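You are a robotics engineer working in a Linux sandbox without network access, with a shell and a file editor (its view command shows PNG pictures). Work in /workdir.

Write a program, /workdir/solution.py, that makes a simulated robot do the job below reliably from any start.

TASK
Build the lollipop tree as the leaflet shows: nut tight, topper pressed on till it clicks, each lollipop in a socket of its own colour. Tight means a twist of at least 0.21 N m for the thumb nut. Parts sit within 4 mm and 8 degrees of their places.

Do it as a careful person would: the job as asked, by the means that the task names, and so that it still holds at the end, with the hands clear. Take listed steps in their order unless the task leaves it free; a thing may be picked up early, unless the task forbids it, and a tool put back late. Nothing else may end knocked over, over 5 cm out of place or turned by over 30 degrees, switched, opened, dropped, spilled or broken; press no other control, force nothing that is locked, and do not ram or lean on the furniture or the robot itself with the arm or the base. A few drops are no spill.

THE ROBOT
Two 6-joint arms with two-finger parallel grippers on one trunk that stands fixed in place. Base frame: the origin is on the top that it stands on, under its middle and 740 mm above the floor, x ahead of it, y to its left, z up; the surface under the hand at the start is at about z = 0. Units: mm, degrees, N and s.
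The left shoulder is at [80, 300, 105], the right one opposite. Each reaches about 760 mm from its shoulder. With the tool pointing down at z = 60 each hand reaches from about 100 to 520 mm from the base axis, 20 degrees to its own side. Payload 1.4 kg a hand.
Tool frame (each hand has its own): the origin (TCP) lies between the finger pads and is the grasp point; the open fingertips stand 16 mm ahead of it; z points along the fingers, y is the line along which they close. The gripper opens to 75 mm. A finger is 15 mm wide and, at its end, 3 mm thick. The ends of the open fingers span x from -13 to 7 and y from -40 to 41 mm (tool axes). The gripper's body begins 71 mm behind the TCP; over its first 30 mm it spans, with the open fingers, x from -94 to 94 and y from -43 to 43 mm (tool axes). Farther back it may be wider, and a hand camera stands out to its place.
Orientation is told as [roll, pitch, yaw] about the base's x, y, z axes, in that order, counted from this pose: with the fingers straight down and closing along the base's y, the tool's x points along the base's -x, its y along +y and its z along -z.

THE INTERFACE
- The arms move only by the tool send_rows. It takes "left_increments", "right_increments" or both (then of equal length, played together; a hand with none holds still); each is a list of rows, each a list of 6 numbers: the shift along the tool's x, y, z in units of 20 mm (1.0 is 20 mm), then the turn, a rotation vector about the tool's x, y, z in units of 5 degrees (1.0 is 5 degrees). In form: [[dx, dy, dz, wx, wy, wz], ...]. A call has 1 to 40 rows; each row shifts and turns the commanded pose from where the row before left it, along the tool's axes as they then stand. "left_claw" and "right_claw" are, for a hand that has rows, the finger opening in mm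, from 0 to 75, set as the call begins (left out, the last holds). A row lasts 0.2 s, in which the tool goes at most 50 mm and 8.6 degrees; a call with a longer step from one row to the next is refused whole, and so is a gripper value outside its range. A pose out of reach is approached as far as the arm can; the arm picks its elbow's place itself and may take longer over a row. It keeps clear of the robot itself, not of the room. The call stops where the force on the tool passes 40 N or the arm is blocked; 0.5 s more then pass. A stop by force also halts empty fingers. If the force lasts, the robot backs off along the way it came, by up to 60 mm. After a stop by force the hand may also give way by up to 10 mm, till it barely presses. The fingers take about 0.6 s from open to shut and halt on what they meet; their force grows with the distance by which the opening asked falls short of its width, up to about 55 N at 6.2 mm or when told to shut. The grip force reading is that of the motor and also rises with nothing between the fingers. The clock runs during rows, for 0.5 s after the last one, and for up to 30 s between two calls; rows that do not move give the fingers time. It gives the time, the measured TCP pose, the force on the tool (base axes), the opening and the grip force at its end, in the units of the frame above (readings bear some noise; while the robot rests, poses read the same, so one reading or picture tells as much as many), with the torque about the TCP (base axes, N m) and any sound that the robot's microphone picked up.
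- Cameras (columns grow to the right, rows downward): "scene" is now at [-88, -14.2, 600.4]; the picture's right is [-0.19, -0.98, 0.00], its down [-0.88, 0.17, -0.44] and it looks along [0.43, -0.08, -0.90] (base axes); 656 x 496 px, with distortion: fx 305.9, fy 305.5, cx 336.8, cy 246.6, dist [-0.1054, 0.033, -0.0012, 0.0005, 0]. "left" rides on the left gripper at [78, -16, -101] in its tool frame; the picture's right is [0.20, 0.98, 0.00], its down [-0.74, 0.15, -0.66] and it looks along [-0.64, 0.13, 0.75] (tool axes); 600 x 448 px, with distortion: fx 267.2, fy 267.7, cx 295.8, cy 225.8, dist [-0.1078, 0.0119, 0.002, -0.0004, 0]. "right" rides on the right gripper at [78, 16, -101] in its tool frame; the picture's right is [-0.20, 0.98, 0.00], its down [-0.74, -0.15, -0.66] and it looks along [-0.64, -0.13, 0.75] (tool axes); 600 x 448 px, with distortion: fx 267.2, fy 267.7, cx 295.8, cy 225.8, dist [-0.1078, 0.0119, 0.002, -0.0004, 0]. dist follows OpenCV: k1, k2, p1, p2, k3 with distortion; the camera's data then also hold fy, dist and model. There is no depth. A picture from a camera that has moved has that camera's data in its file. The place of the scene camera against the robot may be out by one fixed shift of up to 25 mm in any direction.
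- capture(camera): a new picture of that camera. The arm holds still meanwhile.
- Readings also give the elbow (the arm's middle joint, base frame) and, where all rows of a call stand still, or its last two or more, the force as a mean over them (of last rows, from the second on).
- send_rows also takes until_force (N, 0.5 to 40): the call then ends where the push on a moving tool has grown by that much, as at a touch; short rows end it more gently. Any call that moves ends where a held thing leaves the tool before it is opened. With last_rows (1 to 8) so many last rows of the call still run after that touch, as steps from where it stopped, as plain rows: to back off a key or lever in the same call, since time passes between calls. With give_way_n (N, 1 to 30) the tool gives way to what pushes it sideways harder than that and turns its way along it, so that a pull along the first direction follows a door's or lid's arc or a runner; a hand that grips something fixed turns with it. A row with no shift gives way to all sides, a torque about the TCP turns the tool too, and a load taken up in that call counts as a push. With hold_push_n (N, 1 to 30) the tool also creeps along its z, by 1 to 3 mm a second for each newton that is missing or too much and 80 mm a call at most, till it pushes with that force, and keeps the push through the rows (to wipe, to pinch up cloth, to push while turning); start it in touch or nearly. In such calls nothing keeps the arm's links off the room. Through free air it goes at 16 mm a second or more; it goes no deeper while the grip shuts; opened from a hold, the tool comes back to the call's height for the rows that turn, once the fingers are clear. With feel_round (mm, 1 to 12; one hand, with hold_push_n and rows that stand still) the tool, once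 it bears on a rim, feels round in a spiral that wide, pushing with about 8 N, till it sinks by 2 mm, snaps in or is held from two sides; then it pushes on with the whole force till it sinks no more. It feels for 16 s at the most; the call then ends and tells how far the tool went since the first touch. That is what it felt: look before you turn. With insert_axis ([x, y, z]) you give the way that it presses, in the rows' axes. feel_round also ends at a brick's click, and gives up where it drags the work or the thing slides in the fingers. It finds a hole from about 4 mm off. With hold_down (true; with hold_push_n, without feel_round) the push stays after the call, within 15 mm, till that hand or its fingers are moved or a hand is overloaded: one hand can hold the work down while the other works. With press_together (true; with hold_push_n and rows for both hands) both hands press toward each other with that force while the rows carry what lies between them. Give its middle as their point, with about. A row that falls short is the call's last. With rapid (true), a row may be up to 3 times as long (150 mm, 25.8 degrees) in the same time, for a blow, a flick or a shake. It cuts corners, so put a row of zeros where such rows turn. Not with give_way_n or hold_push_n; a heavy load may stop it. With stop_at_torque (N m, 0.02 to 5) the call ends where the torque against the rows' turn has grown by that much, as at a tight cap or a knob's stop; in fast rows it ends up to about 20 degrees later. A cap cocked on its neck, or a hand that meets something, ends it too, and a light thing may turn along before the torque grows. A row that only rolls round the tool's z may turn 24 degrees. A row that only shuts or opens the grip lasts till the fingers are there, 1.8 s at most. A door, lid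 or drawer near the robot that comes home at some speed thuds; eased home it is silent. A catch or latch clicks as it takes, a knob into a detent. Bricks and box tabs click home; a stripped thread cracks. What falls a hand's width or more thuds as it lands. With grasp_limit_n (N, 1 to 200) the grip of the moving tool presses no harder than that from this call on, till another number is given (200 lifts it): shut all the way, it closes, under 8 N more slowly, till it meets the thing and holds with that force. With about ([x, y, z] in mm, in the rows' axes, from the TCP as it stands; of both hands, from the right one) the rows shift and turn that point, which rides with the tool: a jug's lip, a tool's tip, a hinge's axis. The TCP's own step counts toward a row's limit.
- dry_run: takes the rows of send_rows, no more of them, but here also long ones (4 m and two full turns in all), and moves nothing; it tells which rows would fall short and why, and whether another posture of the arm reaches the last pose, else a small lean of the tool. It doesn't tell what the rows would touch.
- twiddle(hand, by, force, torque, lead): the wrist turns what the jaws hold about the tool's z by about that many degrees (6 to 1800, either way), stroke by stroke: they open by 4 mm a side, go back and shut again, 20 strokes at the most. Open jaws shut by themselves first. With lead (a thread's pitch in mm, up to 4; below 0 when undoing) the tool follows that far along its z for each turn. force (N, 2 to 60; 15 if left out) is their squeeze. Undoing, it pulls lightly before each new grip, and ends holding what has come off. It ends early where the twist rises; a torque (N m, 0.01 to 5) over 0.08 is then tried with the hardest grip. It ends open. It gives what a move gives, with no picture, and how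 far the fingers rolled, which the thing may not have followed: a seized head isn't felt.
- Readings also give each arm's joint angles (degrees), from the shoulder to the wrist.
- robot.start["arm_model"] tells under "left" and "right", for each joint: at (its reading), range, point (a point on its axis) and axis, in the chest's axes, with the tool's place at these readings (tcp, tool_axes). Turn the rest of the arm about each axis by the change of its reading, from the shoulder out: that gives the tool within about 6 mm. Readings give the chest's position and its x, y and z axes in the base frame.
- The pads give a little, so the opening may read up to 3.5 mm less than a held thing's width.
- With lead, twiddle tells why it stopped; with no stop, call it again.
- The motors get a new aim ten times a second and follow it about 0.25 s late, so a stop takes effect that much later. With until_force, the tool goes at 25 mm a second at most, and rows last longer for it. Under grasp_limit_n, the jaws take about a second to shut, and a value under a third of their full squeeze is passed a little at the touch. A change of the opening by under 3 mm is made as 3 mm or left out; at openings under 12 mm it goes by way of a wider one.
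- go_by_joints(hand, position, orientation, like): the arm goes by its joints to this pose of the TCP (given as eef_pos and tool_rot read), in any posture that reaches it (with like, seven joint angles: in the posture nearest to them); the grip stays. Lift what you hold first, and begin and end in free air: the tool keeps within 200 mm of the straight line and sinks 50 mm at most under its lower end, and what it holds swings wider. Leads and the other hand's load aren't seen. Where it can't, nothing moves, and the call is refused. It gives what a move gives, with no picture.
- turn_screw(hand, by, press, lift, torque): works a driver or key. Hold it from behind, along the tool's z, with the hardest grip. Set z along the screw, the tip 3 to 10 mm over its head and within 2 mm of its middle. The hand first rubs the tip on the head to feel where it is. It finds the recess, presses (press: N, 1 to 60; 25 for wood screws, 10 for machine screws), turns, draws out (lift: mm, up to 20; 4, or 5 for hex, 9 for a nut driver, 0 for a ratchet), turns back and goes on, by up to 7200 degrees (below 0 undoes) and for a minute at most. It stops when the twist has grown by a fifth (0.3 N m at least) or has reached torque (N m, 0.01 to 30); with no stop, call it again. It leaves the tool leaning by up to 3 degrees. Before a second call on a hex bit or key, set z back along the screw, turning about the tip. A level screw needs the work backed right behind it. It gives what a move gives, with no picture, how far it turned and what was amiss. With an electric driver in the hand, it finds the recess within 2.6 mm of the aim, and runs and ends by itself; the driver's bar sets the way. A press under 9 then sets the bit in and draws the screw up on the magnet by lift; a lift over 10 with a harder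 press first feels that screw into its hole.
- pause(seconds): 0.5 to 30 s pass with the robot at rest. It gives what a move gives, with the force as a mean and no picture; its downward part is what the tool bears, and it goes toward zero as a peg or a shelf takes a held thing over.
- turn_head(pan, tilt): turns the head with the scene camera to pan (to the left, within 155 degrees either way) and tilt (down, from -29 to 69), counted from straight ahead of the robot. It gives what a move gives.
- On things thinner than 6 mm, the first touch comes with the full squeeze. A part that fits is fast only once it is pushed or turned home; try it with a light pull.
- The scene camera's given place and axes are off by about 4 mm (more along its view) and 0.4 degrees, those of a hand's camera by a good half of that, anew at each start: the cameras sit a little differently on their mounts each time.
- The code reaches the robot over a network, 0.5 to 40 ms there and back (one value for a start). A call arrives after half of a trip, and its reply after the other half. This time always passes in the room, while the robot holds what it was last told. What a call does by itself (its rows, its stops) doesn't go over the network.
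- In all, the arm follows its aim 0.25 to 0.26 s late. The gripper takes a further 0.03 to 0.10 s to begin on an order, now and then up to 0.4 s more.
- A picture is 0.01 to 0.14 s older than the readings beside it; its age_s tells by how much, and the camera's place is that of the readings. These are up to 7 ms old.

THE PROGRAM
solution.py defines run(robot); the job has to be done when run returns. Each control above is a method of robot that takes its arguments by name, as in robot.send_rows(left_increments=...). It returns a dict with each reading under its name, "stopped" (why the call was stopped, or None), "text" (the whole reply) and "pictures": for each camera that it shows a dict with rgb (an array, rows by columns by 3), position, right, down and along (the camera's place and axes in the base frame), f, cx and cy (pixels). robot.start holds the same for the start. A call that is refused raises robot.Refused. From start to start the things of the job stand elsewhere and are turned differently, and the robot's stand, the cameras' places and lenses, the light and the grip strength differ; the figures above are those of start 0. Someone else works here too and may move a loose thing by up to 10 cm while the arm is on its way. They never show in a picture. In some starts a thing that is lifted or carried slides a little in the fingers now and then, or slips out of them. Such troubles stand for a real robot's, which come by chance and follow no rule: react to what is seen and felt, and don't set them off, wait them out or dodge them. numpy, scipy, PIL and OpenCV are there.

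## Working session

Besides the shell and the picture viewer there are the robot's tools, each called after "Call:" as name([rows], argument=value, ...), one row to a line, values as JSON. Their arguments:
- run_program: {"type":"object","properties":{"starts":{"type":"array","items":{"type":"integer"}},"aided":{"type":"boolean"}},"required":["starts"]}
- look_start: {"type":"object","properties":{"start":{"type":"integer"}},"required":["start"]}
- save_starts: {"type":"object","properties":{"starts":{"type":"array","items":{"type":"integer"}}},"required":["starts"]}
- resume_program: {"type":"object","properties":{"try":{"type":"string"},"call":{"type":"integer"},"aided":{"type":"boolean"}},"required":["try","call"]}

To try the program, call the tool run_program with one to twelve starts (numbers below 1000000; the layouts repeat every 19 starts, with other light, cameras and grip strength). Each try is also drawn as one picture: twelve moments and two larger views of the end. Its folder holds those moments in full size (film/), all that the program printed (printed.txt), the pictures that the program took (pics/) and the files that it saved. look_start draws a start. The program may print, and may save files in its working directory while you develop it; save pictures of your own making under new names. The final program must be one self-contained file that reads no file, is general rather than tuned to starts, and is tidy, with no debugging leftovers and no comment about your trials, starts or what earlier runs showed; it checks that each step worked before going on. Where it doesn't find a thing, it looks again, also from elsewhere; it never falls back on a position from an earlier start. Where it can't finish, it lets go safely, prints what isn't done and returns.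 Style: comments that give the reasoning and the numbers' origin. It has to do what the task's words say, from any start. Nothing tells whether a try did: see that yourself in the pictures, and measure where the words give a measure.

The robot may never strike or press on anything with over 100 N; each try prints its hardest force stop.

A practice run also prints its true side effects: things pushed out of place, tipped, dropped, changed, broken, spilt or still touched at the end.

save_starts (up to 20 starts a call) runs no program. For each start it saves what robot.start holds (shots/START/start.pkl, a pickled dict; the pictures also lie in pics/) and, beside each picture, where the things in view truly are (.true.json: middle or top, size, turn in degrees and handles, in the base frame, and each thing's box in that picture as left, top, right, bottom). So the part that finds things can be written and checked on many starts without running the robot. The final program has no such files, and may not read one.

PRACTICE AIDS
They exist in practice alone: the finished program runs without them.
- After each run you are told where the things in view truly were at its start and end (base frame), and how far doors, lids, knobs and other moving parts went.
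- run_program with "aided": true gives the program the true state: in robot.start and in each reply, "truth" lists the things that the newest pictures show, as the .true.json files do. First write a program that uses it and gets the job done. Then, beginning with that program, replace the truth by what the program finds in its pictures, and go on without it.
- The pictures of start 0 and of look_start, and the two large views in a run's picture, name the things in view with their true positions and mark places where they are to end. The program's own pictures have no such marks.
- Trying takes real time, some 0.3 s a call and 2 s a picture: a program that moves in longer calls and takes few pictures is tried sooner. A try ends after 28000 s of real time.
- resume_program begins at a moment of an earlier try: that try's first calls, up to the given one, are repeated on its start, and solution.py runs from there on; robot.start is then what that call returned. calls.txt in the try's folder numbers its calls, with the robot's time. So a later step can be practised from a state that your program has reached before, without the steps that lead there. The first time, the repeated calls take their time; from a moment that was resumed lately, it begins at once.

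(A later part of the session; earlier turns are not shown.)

```bash
mkdir -p /workdir/dev; cd /workdir; cat > dev/geo.py <<'EOF'
import numpy as np, cv2
from scipy.spatial.transform import Rotation as Rot
R0=np.diag([-1.,1,-1])
def rpy2R(r): return Rot.from_euler('xyz',r,degrees=True).as_matrix()@R0
def R2rpy(R): return Rot.from_matrix(R@R0).as_euler('xyz',degrees=True)
class Cam:
    def __init__(s,p):
        s.t=np.array(p['position'],float)
        M=np.array([p['right'],p['down'],p['along']],float).T
        u,_,v=np.linalg.svd(M); s.R=u@v
        s.K=np.array([[p['f'],0,p['cx']],[0,p.get('fy',p['f']),p['cy']],[0,0,1.]])
        s.D=np.array(p.get('dist',np.zeros(5)),float)
    def proj(s,P):
        P=np.atleast_2d(np.asarray(P,float)); Q=(P-s.t)@s.R
        return cv2.projectPoints(Q,np.zeros(3),np.zeros(3),s.K,s.D)[0][:,0]
    def ray(s,uv):
        uv=np.atleast_2d(np.asarray(uv,float))
        n=cv2.undistortPointsIter(uv[:,None],s.K,s.D,None,None,(3,30,1e-9))[:,0]
        d=np.c_[n,np.ones(len(n))]@s.R.T
        return d/np.linalg.norm(d,axis=1)[:,None]
    def onz(s,uv,z):
        d=s.ray(uv); return s.t+d*((z-s.t[2])/d[:,2])[:,None]
EOF
python3 -c "
import sys; sys.path.insert(0,'dev')
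from geo import *
import pickle
s=pickle.load(open('shots/0/start.pkl','rb'))
c=Cam(s['pictures']['scene'])
print(c.onz([[235,147],[393,125],[331,200],[378,145],[421,112]],5))
print(c.proj([[485,202,11],[325,115,15]]))
from PIL import Image
for i in [1,15]:
  im=Image.open(f'shots/{i}/pics/000_scene.png')
im.crop((215,0,455,180)).resize((1440,1080),Image.LANCZOS).save('/tmp/a.png')
for i in range(19):
  s=pickle.load(open(f'shots/{i}/start.pkl','rb'))
  print(i,s['left_eef_pos'],s['left_tool_rot'],s['right_eef_pos'],s['right_tool_rot'],s['head pan, tilt'],s['pictures']['scene']['position'],s['pictures']['scene']['f'],s['pictures']['left']['f'],s['pictures']['right']['f'],s['pictures']['left']['rgb'].shape,s['pictures']['scene']['rgb'].shape)
"
```

```text
[[ 535.50093636  137.33981211    5.        ]
 [ 531.56119801 -293.28209302    5.        ]
 [ 318.37226113  -80.21258253    5.        ]
 [ 466.5033241  -233.21123662    5.        ]
 [ 568.92833071 -387.70152831    5.        ]]
[[209.81777117 163.92896956]
 [246.6390076  209.16718552]]
0 [397.5, 297.2, 113.8] [-0.1, 1.2, 0.1] [397.3, -297.2, 120.7] [0.2, 1.8, 0.0] [-11.1, 64.0] [-88.  -14.2 600.4] 305.9 267.2 267.2 (448, 600, 3) (496, 656, 3)
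1 [398.1, 297.1, 114.1] [-0.2, 1.1, 0.0] [397.4, -297.3, 121.3] [0.1, 1.7, -0.1] [-14.2, 54.7] [-75.  -21.5 613.6] 375.7 267.2 267.2 (448, 600, 3) (496, 656, 3)
2 [397.6, 296.6, 114.0] [-0.3, 1.2, -0.1] [397.7, -296.9, 120.7] [0.3, 1.7, 0.0] [11.3, 63.2] [-86.6  14.7 601.6] 290.9 267.2 267.2 (448, 600, 3) (496, 656, 3)
3 [396.4, 297.0, 109.5] [-0.3, 1.5, 0.0] [398.4, -296.7, 118.5] [0.3, 1.7, 0.2] [3.0, 60.3] [-80.7   4.1 605.5] 359.9 267.2 267.2 (448, 600, 3) (496, 656, 3)
4 [396.9, 297.1, 113.0] [-0.2, 1.4, 0.0] [397.8, -297.5, 119.8] [0.1, 1.7, -0.2] [-17.3, 59.4] [-83.  -24.  606.7] 336.0 267.2 267.2 (448, 600, 3) (496, 656, 3)
5 [397.4, 296.9, 113.9] [-0.2, 1.2, 0.0] [397.5, -296.7, 121.0] [0.2, 1.7, 0.0] [-21.4, 55.9] [-80.1 -31.4 611.8] 295.2 267.2 267.2 (448, 600, 3) (496, 656, 3)
6 [187.1, 628.3, 112.7] [0.8, 0.2, 0.1] [398.5, -297.7, 120.3] [0.1, 1.4, -0.1] [18.1, 61.7] [-86.7  24.  603.5] 309.0 267.2 267.2 (448, 600, 3) (496, 656, 3)
7 [397.0, 297.0, 113.2] [-0.2, 1.4, 0.0] [398.0, -297.0, 120.3] [0.2, 1.7, 0.0] [9.6, 61.5] [-83.6  12.9 603.7] 317.9 267.2 267.2 (448, 600, 3) (496, 656, 3)
8 [398.1, 297.0, 107.9] [-0.1, 1.2, 0.0] [397.3, -296.9, 121.1] [0.2, 1.9, 0.0] [4.0, 56.0] [-74.5   5.9 611.6] 331.8 267.2 267.2 (448, 600, 3) (496, 656, 3)
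9 [396.0, 297.2, 113.5] [-0.1, 1.6, 0.1] [397.7, -296.9, 120.7] [0.2, 1.7, 0.1] [15.8, 66.4] [-93.2  18.9 597.5] 286.9 267.2 267.2 (448, 600, 3) (496, 656, 3)
10 [397.7, 296.7, 112.7] [-0.2, 1.2, -0.1] [397.9, -296.9, 119.5] [0.2, 1.7, 0.0] [15.1, 58.9] [-81.4  21.2 607.4] 288.6 267.2 267.2 (448, 600, 3) (496, 656, 3)
11 [398.6, 296.9, 113.9] [-0.2, 1.0, 0.0] [397.7, -297.7, 120.3] [0.3, 1.7, 0.6] [-15.7, 54.6] [-75.5 -23.7 613.7] 286.3 267.2 267.2 (448, 600, 3) (496, 656, 3)
12 [396.7, 296.9, 114.2] [-0.2, 1.4, 0.0] [397.2, -296.9, 121.3] [0.2, 1.8, 0.0] [-17.4, 62.1] [-87.  -22.8 603. ] 310.6 267.2 267.2 (448, 600, 3) (496, 656, 3)
13 [399.5, 297.0, 117.8] [-0.2, 0.9, 0.0] [397.4, -296.6, 121.1] [0.3, 1.8, 0.1] [14.5, 58.9] [-81.1  20.4 607.4] 314.6 267.2 267.2 (448, 600, 3) (496, 656, 3)
14 [397.6, 297.0, 113.8] [-0.1, 1.2, 0.0] [397.5, -296.9, 120.8] [0.2, 1.7, 0.1] [-21.7, 59.7] [-85.4 -29.7 606.3] 367.9 267.2 267.2 (448, 600, 3) (496, 656, 3)
15 [396.6, 297.2, 115.9] [-0.2, 1.5, 0.0] [396.5, -297.4, 123.3] [0.1, 2.0, -0.1] [1.5, 56.5] [-75.    2.2 610.9] 384.1 267.2 267.2 (448, 600, 3) (496, 656, 3)
16 [397.9, 296.7, 113.1] [-0.2, 1.2, 0.0] [398.0, -296.8, 120.1] [0.2, 1.7, 0.0] [-9.3, 59.4] [-80.4 -13.  606.7] 349.1 267.2 267.2 (448, 600, 3) (496, 656, 3)
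17 [397.2, 297.1, 114.0] [-0.2, 1.3, 0.0] [397.7, -297.1, 120.8] [0.2, 1.7, 0.0] [20.2, 58.1] [-82.4  28.6 608.6] 338.4 267.2 267.2 (448, 600, 3) (496, 656, 3)
18 [397.4, 296.9, 108.9] [-0.3, 1.2, -0.1] [398.0, -296.7, 120.0] [0.3, 1.6, 0.1] [22.2, 62.5] [-89.8  28.6 602.4] 333.3 267.2 267.2 (448, 600, 3) (496, 656, 3)
```

View /tmp/a.png

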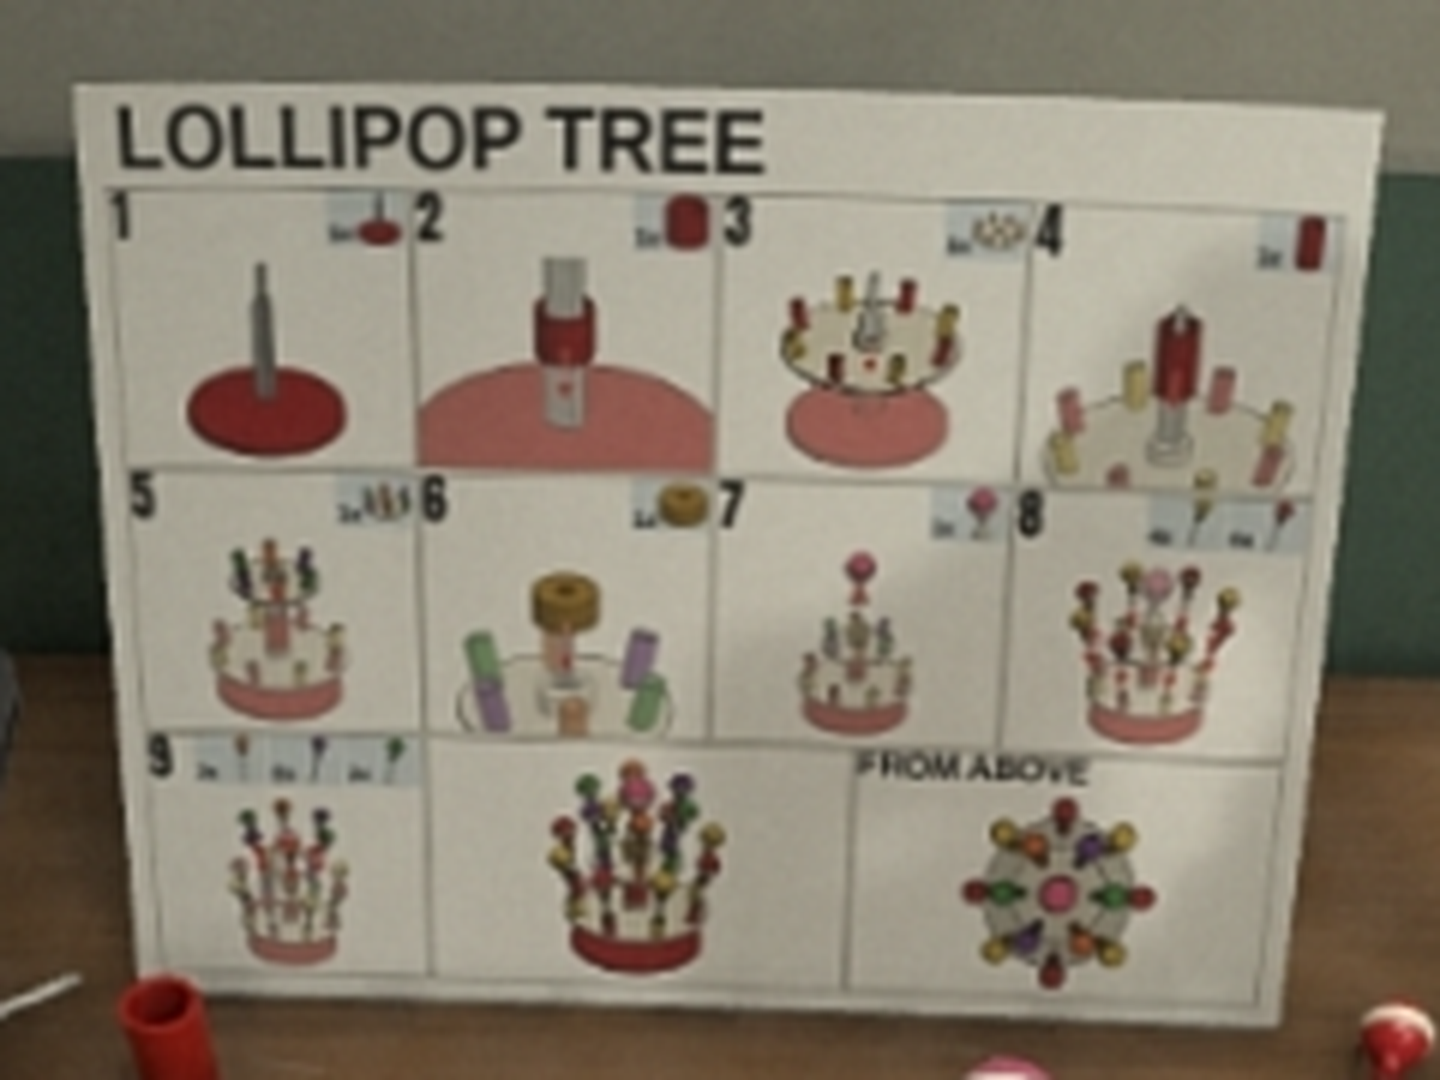

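```bash
cd /workdir; cat > dev/base0.py <<'EOF'
import numpy as np, cv2, pickle, time
from scipy.spatial.transform import Rotation as Rot
R0=np.diag([-1.,1,-1])
def rpy2R(r): return Rot.from_euler('xyz',r,degrees=True).as_matrix()@R0
def R2rpy(R): return Rot.from_matrix(R@R0).as_euler('xyz',degrees=True)
LOG=[]
def keep(tag,r):
    LOG.append((tag,r)); return r
def dump():
    pickle.dump(LOG,open('log.pkl','wb'))
class Arm:
    def __init__(s,robot,h):
        s.r=robot; s.h=h; s.last=robot.start
        s.p,s.R=s.meas()
    def meas(s):
        return np.array(s.last[s.h+'_eef_pos']),rpy2R(s.last[s.h+'_tool_rot'])
    def rows(s,p,R,step=25,astep=6):
        p=np.array(p,float)
        w=Rot.from_matrix(s.R.T@R).as_rotvec(degrees=True)
        n=max(1,int(np.ceil(max(np.linalg.norm(p-s.p)/step,np.linalg.norm(w)/astep))))
        out=[]
        for i in range(n):
            Ri=s.R@Rot.from_rotvec(w*i/n,degrees=True).as_matrix()
            out.append(list(Ri.T@(p-s.p)/n/20)+list(w/n/5))
        return out
    def go(s,p,rpy,claw=None,step=25,**kw):
        R=rpy2R(rpy) if np.ndim(rpy)==1 else rpy
        rows=s.rows(p,R,step)
        a={s.h+'_increments':rows}
        if claw is not None: a[s.h+'_claw']=claw
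        r=s.r.send_rows(**a,**kw); s.last=r; s.p=np.array(p,float); s.R=R
        keep(('go',s.h,s.p,s.R),r)
        print(s.h,'cmd',np.round(s.p,1),np.round(R2rpy(R),1),'meas',r[s.h+'_eef_pos'],r[s.h+'_tool_rot'],'F',r[s.h+'_wrist_force'],'q',r[s.h+'_joint angles'],r['stopped'],'t',r['clock'],list(r.get('pictures',{})))
        return r
    def snap(s):
        return keep(('snap',s.h),s.r.capture(camera=s.h))
EOF
cat dev/base0.py > solution.py; cat >> solution.py <<'EOF'
def run(robot):
    print([k for k in dir(robot) if not k.startswith('_')])
    keep('start',robot.start)
    print([t['name'] for t in robot.start.get('truth',[])])
    L=Arm(robot,'left'); R=Arm(robot,'right')
    t=time.time()
    r=R.go([397,-297,200],[0,0,0]); print(r['text']); print(r.keys()); print(time.time()-t)
    r=R.go([397,-297,200],[0,0,0])
    r=R.snap(); print(r['text']); print(r.keys()); print(time.time()-t)
    print([t['name'] for t in r.get('truth',[])])
    R.go([450,-170,280],[0,-25,0]); R.snap()
    R.go([500,-170,260],[0,-25,0]); R.snap()
    R.go([500,-170,200],[0,-25,0]); R.snap()
    R.go([500,-60,260],[0,-25,0]); R.snap()
    R.go([500,-60,200],[0,-25,0]); R.snap()
    R.go([480,-110,130],[0,-20,0]); R.snap()
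    R.go([420,-110,200],[0,0,0]); R.snap()
    R.go([330,-80,200],[0,0,0]); R.snap()
    R.go([330,-80,160],[0,10,20]); R.snap()
    R.go([290,-100,150],[0,0,20]); R.snap()
    R.go([330,-253,150],[0,0,0]); R.snap()
    R.go([330,-253,70],[0,0,0]); r=R.snap()
    print([t['name'] for t in r.get('truth',[])])
    R.go([466,-233,60],[0,0,0]); R.snap()
    R.go([466,-233,120],[0,0,0]); 
    R.go([560,-387,80],[0,-10,0]); r=R.snap()
    print([t['name'] for t in r.get('truth',[])])
    R.go([400,-300,150],[0,0,0])
    L.go([397,297,200],[0,0,0])
    L.go([345,115,200],[0,0,0]); L.snap()
    L.go([345,115,90],[0,0,0]); L.snap()
    L.go([345,115,90],[0,0,0],claw=0); L.snap()
    L.go([345,115,90],[0,0,0],claw=0); L.snap()
    L.go([397,297,200],[0,0,0],claw=75)
    print(time.time()-t)
    dump()
EOF
```

```text
(no output)
```

Call:
run_program(starts=[0], aided=true)

```text
start 0: the program ran to its end; ended at 34 s after 43 calls; force stops 0; side effects: none; picture: runs/002_start0/film.png
truly, at the start (base frame, mm): short sleeve middle [485.0, 202.0, 11.0], turned -13.0 degrees; long sleeve middle [312.0, 422.0, 23.0], turned -7.0 degrees; large tier middle [325.0, 115.0, 15.0], turned -89.0 degrees; small tier middle [324.0, -253.0, 15.0], turned 13.0 degrees; red lollipop middle [141.0, -32.0, 9.0], turned 76.0 degrees; yellow lollipop middle [273.0, -493.0, 9.0], turned 78.0 degrees; red lollipop middle [259.0, -555.0, 9.0], turned 91.0 degrees; yellow lollipop middle [348.0, 326.0, 51.0], turned 108.0 degrees; red lollipop middle [180.0, -387.0, 9.0], turned 151.0 degrees; yellow lollipop middle [453.0, -32.0, 9.0], turned -5.0 degrees; red lollipop middle [167.0, 216.0, 9.0], turned -56.0 degrees; yellow lollipop middle [495.0, 290.0, 9.0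], turned 19.0 degrees; green lollipop middle [130.0, -134.0, 9.0], turned -158.0 degrees; purple lollipop middle [82.0, 62.0, 9.0], turned 15.0 degrees; orange lollipop middle [112.0, -498.0, 9.0], turned -120.0 degrees; green lollipop middle [424.0, 395.0, 9.0], turned -146.0 degrees
truly, at the end (base frame, mm): short sleeve middle [485.0, 202.0, 11.0], turned -13.0 degrees; long sleeve middle [312.0, 422.0, 23.0], turned -7.0 degrees; large tier middle [325.0, 115.0, 15.0], turned -89.0 degrees; small tier middle [419.0, -230.0, 15.0], turned 14.0 degrees; red lollipop middle [141.0, -32.0, 9.0], turned 76.0 degrees; yellow lollipop middle [273.0, -493.0, 9.0], turned 78.0 degrees; red lollipop middle [259.0, -555.0, 9.0], turned 91.0 degrees; yellow lollipop middle [348.0, 326.0, 51.0], turned 108.0 degrees; red lollipop middle [180.0, -387.0, 9.0], turned 151.0 degrees; yellow lollipop middle [396.0, -55.0, 8.0], turned 169.0 degrees; red lollipop middle [167.0, 216.0, 9.0], turned -56.0 degrees; yellow lollipop middle [495.0, 290.0, 9.0], turned 19.0 degrees; green lollipop middle [130.0, -134.0, 9.0], turned -158.0 degrees; purple lollipop middle [82.0, 62.0, 9.0], turned 15.0 degrees; orange lollipop middle [112.0, -498.0, 9.0], turned -120.0 degrees; green lollipop middle [424.0, 395.0, 9.0], turned -146.0 degrees
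t cmd [ 330. -253.  150.] [0. 0. 0.] meas [325.9, -295.6, 73.3] [0.4, 0.3, 0.0] F [-2.9, -0.2, -0.7] q [0.6, 9.7, 0.0, 105.9, 64.7, 89.6, 0.6] None t 16.5 []
right cmd [ 330. -253.   70.] [0. 0. 0.] meas [328.3, -295.0, 29.6] [1.2, -0.6, 0.2] F [0.3, -2.8, 23.0] q [0.3, 12.1, 0.0, 113.3, 54.0, 88.8, 0.1] None t 17.8 []
['short sleeve', 'long sleeve', 'large tier', 'small tier', 'red lollipop', 'yellow lollipop', 'red lollipop', 'yellow lollipop', 'red lollipop', 'yellow lollipop', 'red lollipop', 'yellow lollipop', 'green lollipop', 'purple lollipop', 'orange lollipop', 'green lollipop']
right cmd [ 466. -233.   60.] [0. 0. 0.] meas [420.2, -270.7, 29.3] [2.9, 9.1, 1.9] F [-7.9, -1.5, 15.3] q [3.1, 41.2, 0.0, 72.6, 75.2, 86.9, 1.2] None t 19.5 []
right cmd [ 466. -233.  120.] [0. 0. 0.] meas [465.2, -273.9, 50.0] [0.8, -0.2, 0.5] F [-4.8, -0.5, -1.3] q [3.1, 42.1, 0.0, 64.0, 73.6, 89.2, 2.5] None t 20.6 []
right cmd [ 560. -387.   80.] [  0. -10.   0.] meas [546.9, -422.4, 16.9] [1.1, -8.2, 0.4] F [-1.4, 0.8, 4.7] q [-13.9, 72.0, 0.0, 14.6, 85.7, 87.0, -14.1] None t 22.8 []
['short sleeve', 'long sleeve', 'large tier', 'small tier', 'red lollipop', 'red lollipop', 'yellow lollipop', 'red lollipop', 'yellow lollipop', 'red lollipop', 'yellow lollipop', 'green lollipop', 'purple lollipop', 'orange lollipop', 'green lollipop', 'purple lollipop']
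right cmd [ 400. -300.  150.] [0. 0. 0.] meas [397.9, -339.6, 73.7] [0.3, 0.4, 0.3] F [1.1, -0.9, -0.4] q [-6.0, 25.9, 0.0, 84.4, 70.2, 89.7, -6.3] None t 24.9 []
left cmd [397. 297. 200.] [0. 0. 0.] meas [395.3, 296.3, 150.7] [-0.2, 0.6, -0.1] F [-3.7, 0.2, -3.4] q [0.5, 25.6, 0.0, 67.3, 87.7, 89.8, 0.4] None t 25.8 []
left cmd [345. 115. 200.] [0. 0. 0.] meas [343.3, 115.8, 151.8] [-0.4, 0.4, -0.2] F [-5.3, 3.5, -3.1] q [29.2, 24.2, 0.0, 69.0, 86.9, 89.5, 29.0] None t 27.9 []
left cmd [345. 115.  90.] [0. 0. 0.] meas [344.2, 114.1, 43.7] [-0.2, 0.2, -0.1] F [-0.5, 1.5, 1.4] q [29.4, 25.2, 0.0, 92.3, 62.6, 89.7, 29.3] None t 29.5 []
left cmd [345. 115.  90.] [0. 0. 0.] meas [344.3, 115.2, 41.4] [-0.1, 0.3, 0.0] F [1.4, -0.3, 0.4] q [29.3, 25.4, 0.0, 92.6, 62.2, 89.7, 29.3] None t 30.6 []
left cmd [345. 115.  90.] [0. 0. 0.] meas [344.2, 115.2, 41.4] [-0.1, 0.3, 0.0] F [-0.2, -0.2, 0.1] q [29.3, 25.4, 0.0, 92.6, 62.2, 89.7, 29.3] None t 31.3 []
left cmd [397. 297. 200.] [0. 0. 0.] meas [396.7, 295.6, 151.4] [0.2, 0.3, 0.1] F [-5.5, 0.4, -3.0] q [0.7, 25.7, 0.0, 67.1, 87.6, 90.2, 0.8] None t 33.6 []
49.335187911987305
```

```bash
cd /workdir; ls runs/002_start0 runs/002_start0/pics | head -60; cat runs/002_start0/printed.txt | cut -c1-330 | head -90; head -20 runs/002_start0/calls.txt | cut -c1-300
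```

```text
runs/002_start0:
calls.txt
film
film.png
log.pkl
pics
printed.txt
solution.py

runs/002_start0/pics:
000_left.json
000_left.png
000_right.json
000_right.png
000_scene.json
000_scene.png
003_right.json
003_right.png
005_right.json
005_right.png
007_right.json
007_right.png
010_right.json
010_right.png
012_right.json
012_right.png
014_right.json
014_right.png
016_right.json
016_right.png
019_right.json
019_right.png
021_right.json
021_right.png
023_right.json
023_right.png
025_right.json
025_right.png
028_right.json
028_right.png
030_right.json
030_right.png
032_right.json
032_right.png
036_right.json
036_right.png
041_left.json
041_left.png
043_left.json
043_left.png
045_left.json
045_left.png
047_left.json
047_left.png
['Refused', 'start']
['short sleeve', 'long sleeve', 'large tier', 'small tier', 'red lollipop', 'yellow lollipop', 'red lollipop', 'yellow lollipop', 'red lollipop', 'yellow lollipop', 'red lollipop', 'yellow lollipop', 'green lollipop', 'purple lollipop', 'orange lollipop', 'green lollipop']
right cmd [ 397. -297.  200.] [0. 0. 0.] meas [396.8, -296.1, 148.2] [0.2, 1.0, 0.1] F [5.3, 0.7, 1.0] q [0.5, 26.3, 0.0, 67.0, 87.8, 89.8, 0.4] None t 1.0 []
clock: 1.0
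left_eef_pos: [397.5, 297.0, 113.8]
left_tool_rot: [-0.1, 1.2, 0.0]
left_wrist_force: [0.8, -0.2, 0.4]
left_wrist_torque: [-0.01, 0.02, 0.02]
left_opening: 75.0
left_grip_force: 0.1
left_joint angles: [0.4, 25.7, 0.0, 75.7, 79.8, 89.9, 0.4]
left_elbow: [195.0, 299.2, 343.0]
right_eef_pos: [396.8, -296.1, 148.2]
right_tool_rot: [0.2, 1.0, 0.1]
right_wrist_force: [5.3, 0.7, 1.0]
right_wrist_torque: [-0.01, -0.01, 0.02]
right_opening: 75.0
right_grip_force: 0.0
right_joint angles: [0.5, 26.3, 0.0, 67.0, 87.8, 89.8, 0.4]
right_elbow: [197.0, -299.1, 342.1]
right hand out of reach, approached as far as the arm can: row 2 (row 2: joint 4 at its end (1 is at the shoulder); short by 12.0 mm and 0.0 degrees)
right joints allow a turn about the tool's z of: [120.0, -120.0]
chest position: [0.1, 0.1, 105.1]
chest axes: [[1.0, 0.0, 0.0], [0.0, 1.0, 0.0], [0.0, 0.0, 1.0]]
head pan, tilt: [-11.1, 64.0]
dict_keys(['stopped', 'text', 'clock', 'left_eef_pos', 'left_tool_rot', 'left_wrist_force', 'left_wrist_torque', 'left_opening', 'left_grip_force', 'left_joint angles', 'left_elbow', 'right_eef_pos', 'right_tool_rot', 'right_wrist_force', 'right_wrist_torque', 'right_opening', 'right_grip_force', 'right_joint angles', 'right_elb
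0.8712263107299805
right cmd [ 397. -297.  200.] [0. 0. 0.] meas [396.7, -296.6, 148.1] [0.2, 1.1, 0.0] F [1.1, 0.6, -0.2] q [0.4, 26.4, 0.0, 66.9, 87.8, 89.8, 0.4] None t 1.7 []
taken
dict_keys(['stopped', 'text', 'taken', 'truth', 'pictures'])
2.5874176025390625
['short sleeve', 'long sleeve', 'large tier', 'small tier', 'red lollipop', 'yellow lollipop', 'red lollipop', 'yellow lollipop', 'red lollipop', 'yellow lollipop', 'red lollipop', 'yellow lollipop', 'green lollipop', 'purple lollipop', 'orange lollipop', 'green lollipop']
right cmd [ 450. -170.  280.] [  0. -25.   0.] meas [450.3, -173.7, 228.4] [0.2, -24.2, 0.2] F [-5.1, -1.8, -4.0] q [19.1, 25.7, 0.0, 48.9, 82.4, 97.4, 17.4] None t 3.6 []
right cmd [ 500. -170.  260.] [  0. -25.   0.] meas [499.9, -172.2, 207.3] [0.1, -24.5, 0.0] F [-5.2, -0.9, -3.6] q [17.2, 39.8, 0.0, 31.1, 85.6, 97.0, 15.8] None t 4.7 []
right cmd [ 500. -170.  200.] [  0. -25.   0.] meas [499.2, -171.8, 144.7] [0.0, -24.1, 0.1] F [3.5, 2.1, 2.3] q [17.3, 30.7, 0.0, 61.5, 64.7, 97.0, 15.8] None t 5.8 []
right cmd [500. -60. 260.] [  0. -25.   0.] meas [497.5, -102.6, 185.1] [0.3, -24.4, 0.1] F [-3.3, -2.1, -1.9] q [25.6, 48.9, 0.0, 19.9, 88.9, 99.9, 23.5] None t 7.2 []
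right cmd [500. -60. 200.] [  0. -25.   0.] meas [499.1, -101.9, 121.6] [0.2, -24.0, 0.1] F [5.5, 2.8, 1.7] q [25.6, 37.5, 0.0, 55.8, 64.7, 99.9, 23.5] None t 8.3 []
right cmd [ 480. -110.  130.] [  0. -20.   0.] meas [477.0, -151.1, 51.4] [-0.1, -19.4, -0.1] F [2.7, 0.8, 1.0] q [20.3, 31.4, 0.0, 80.8, 49.6, 96.7, 19.3] None t 9.6 []
right cmd [ 420. -110.  200.] [0. 0. 0.] meas [416.9, -154.1, 123.6] [0.3, 0.3, 0.1] F [-6.1, -1.9, -2.4] q [19.8, 37.3, 0.0, 55.4, 87.5, 89.6, 19.8] None t 11.0 []
right cmd [330. -80. 200.] [0. 0. 0.] meas [330.4, -123.3, 123.9] [0.1, 0.7, 0.3] F [4.3, 1.6, 1.6] q [29.1, 20.2, 0.0, 81.1, 79.3, 89.5, 28.9] None t 12.3 []
right cmd [330. -80. 160.] [ 0. 10. 20.] meas [333.5, -122.8, 87.1] [0.3, 9.0, 19.6] F [-2.2, -1.4, 0.3] q [30.5, 30.2, 0.0, 77.0, 81.5, 88.0, 10.7] None t 13.6 []
right cmd [ 290. -100.  150.] [ 0.  0. 20.] meas [331.4, -117.5, 86.9] [3.2, -10.8, 16.1] F [11.2, 3.3, 6.4] q [31.7, 11.3, 0.0, 100.0, 57.4, 89.8, 15.4] None t 14.6 []
right cmd [ 330. -253.  150.] [0. 0. 0.] meas [325.9, -295.6, 73.3] [0.4, 0.3, 0.0] F [-2.9, -0.2, -0.7] q [0.6, 9.7, 0.0, 105.9, 64.7, 89.6, 0.6] None t 16.5 []
right cmd [ 330. -253.   70.] [0. 0. 0.] meas [328.3, -295.0, 29.6] [1.2, -0.6, 0.2] F [0.3, -2.8, 23.0] q [0.3, 12.1, 0.0, 113.3, 54.0, 88.8, 0.1] None t 17.8 []
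['short sleeve', 'long sleeve', 'large tier', 'small tier', 'red lollipop', 'yellow lollipop', 'red lollipop', 'yellow lollipop', 'red lollipop', 'yellow lollipop', 'red lollipop', 'yellow lollipop', 'green lollipop', 'purple lollipop', 'orange lollipop', 'green lollipop']
right cmd [ 466. -233.   60.] [0. 0. 0.] meas [420.2, -270.7, 29.3] [2.9, 9.1, 1.9] F [-7.9, -1.5, 15.3] q [3.1, 41.2, 0.0, 72.6, 75.2, 86.9, 1.2] None t 19.5 []
right cmd [ 466. -233.  120.] [0. 0. 0.] meas [465.2, -273.9, 50.0] [0.8, -0.2, 0.5] F [-4.8, -0.5, -1.3] q [3.1, 42.1, 0.0, 64.0, 73.6, 89.2, 2.5] None t 20.6 []
right cmd [ 560. -387.   80.] [  0. -10.   0.] meas [546.9, -422.4, 16.9] [1.1, -8.2, 0.4] F [-1.4, 0.8, 4.7] q [-13.9, 72.0, 0.0, 14.6, 85.7, 87.0, -14.1] None t 22.8 []
['short sleeve', 'long sleeve', 'large tier', 'small tier', 'red lollipop', 'red lollipop', 'yellow lollipop', 'red lollipop', 'yellow lollipop', 'red lollipop', 'yellow lollipop', 'green lollipop', 'purple lollipop', 'orange lollipop', 'green lollipop', 'purple lollipop']
right cmd [ 400. -300.  150.] [0. 0. 0.] meas [397.9, -339.6, 73.7] [0.3, 0.4, 0.3] F [1.1, -0.9, -0.4] q [-6.0, 25.9, 0.0, 84.4, 70.2, 89.7, -6.3] None t 24.9 []
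left cmd [397. 297. 200.] [0. 0. 0.] meas [395.3, 296.3, 150.7] [-0.2, 0.6, -0.1] F [-3.7, 0.2, -3.4] q [0.5, 25.6, 0.0, 67.3, 87.7, 89.8, 0.4] None t 25.8 []
left cmd [345. 115. 200.] [0. 0. 0.] meas [343.3, 115.8, 151.8] [-0.4, 0.4, -0.2] F [-5.3, 3.5, -3.1] q [29.2, 24.2, 0.0, 69.0, 86.9, 89.5, 29.0] None t 27.9 []
left cmd [345. 115.  90.] [0. 0. 0.] meas [344.2, 114.1, 43.7] [-0.2, 0.2, -0.1] F [-0.5, 1.5, 1.4] q [29.4, 25.2, 0.0, 92.3, 62.6, 89.7, 29.3] None t 29.5 []
left cmd [345. 115.  90.] [0. 0. 0.] meas [344.3, 115.2, 41.4] [-0.1, 0.3, 0.0] F [1.4, -0.3, 0.4] q [29.3, 25.4, 0.0, 92.6, 62.2, 89.7, 29.3] None t 30.6 []
left cmd [345. 115.  90.] [0. 0. 0.] meas [344.2, 115.2, 41.4] [-0.1, 0.3, 0.0] F [-0.2, -0.2, 0.1] q [29.3, 25.4, 0.0, 92.6, 62.2, 89.7, 29.3] None t 31.3 []
left cmd [397. 297. 200.] [0. 0. 0.] meas [396.7, 295.6, 151.4] [0.2, 0.3, 0.1] F [-5.5, 0.4, -3.0] q [0.7, 25.7, 0.0, 67.1, 87.6, 90.2, 0.8] None t 33.6 []
49.335187911987305
1 1.0 s send_rows
2 1.7 s send_rows
3 1.7 s capture
4 3.6 s send_rows
5 3.6 s capture
6 4.7 s send_rows
7 4.7 s capture
8 5.8 s send_rows
9 5.8 s capture
10 7.2 s send_rows
11 7.2 s capture
12 8.3 s send_rows
13 8.3 s capture
14 9.6 s send_rows
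15 9.6 s capture
16 11.0 s send_rows
17 11.0 s capture
18 12.3 s send_rows
19 12.3 s capture
20 13.6 s send_rows
```

View /workdir/runs/002_start0/film.png

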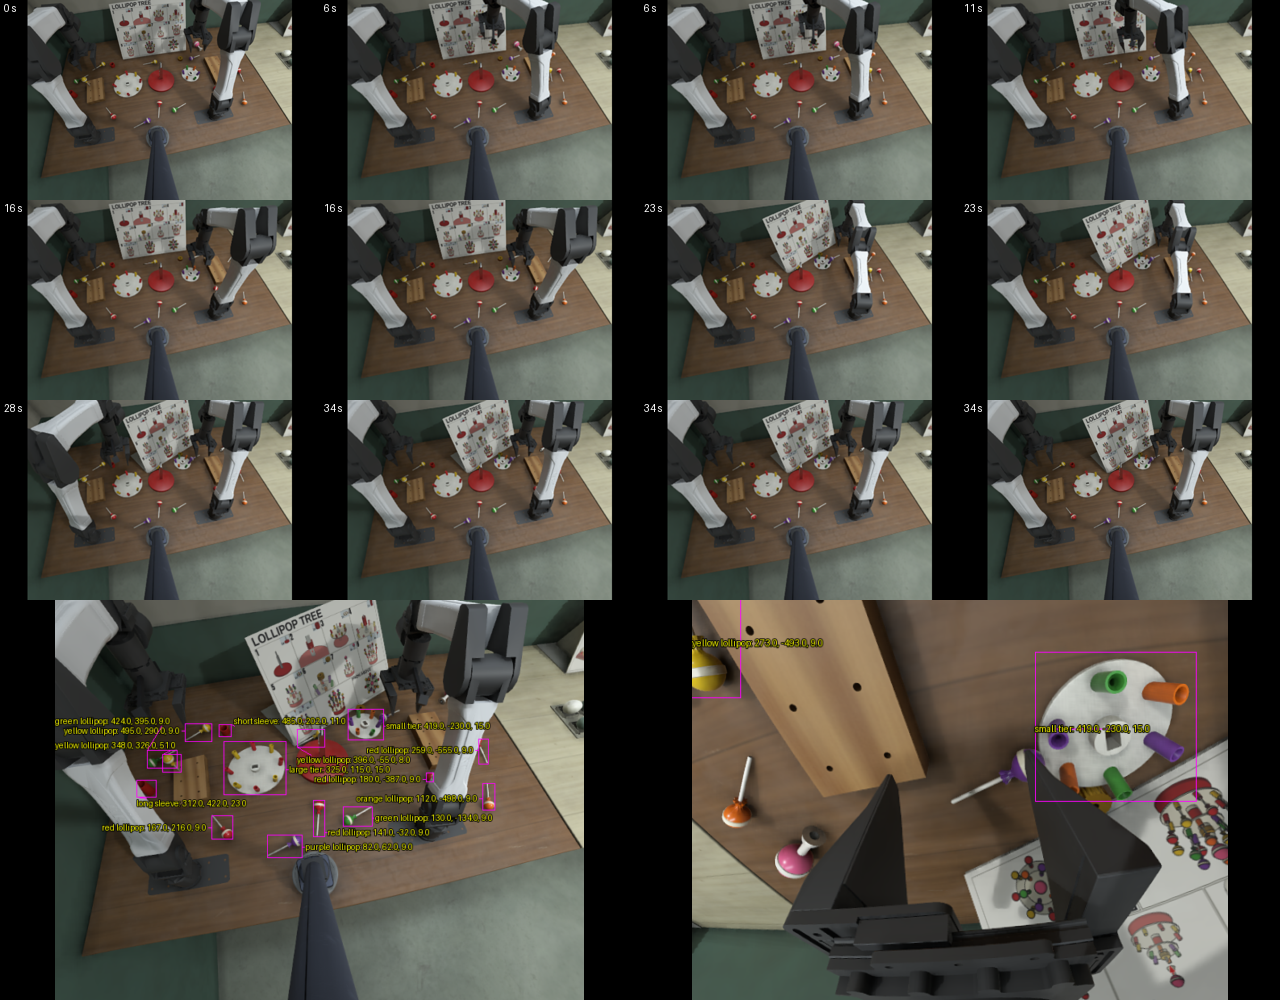

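```bash
cd /workdir; cat > dev/mont.py <<'EOF'
import sys
from PIL import Image, ImageDraw
def mont(files,out,cols=3,scale=1.0,crop=None):
    ims=[Image.open(f).convert('RGB') for f in files]
    if crop: ims=[i.crop(crop) for i in ims]
    ims=[i.resize((int(i.width*scale),int(i.height*scale)),Image.LANCZOS) for i in ims]
    w=max(i.width for i in ims);h=max(i.height for i in ims)
    W=Image.new('RGB',(w*min(cols,len(ims)),h*((len(ims)+cols-1)//cols)))
    for j,im in enumerate(ims):
        ImageDraw.Draw(im).text((3,3),str(files[j]).split('/')[-1],fill=(0,255,255))
        W.paste(im,((j%cols)*w,(j//cols)*h))
    W.save(out)
if __name__=='__main__':
    mont(sys.argv[4:],sys.argv[1],int(sys.argv[2]),float(sys.argv[3]))
EOF
cd runs/002_start0/pics; python3 ../../../dev/mont.py /tmp/a.png 3 1 005_right.png 007_right.png 010_right.png 012_right.png 014_right.png 016_right.png 019_right.png 021_right.png 023_right.png; python3 ../../../dev/mont.py /tmp/b.png 3 1 028_right.png 030_right.png 036_right.png 041_left.png 043_left.png 047_left.png
```

```text
(no output)
```

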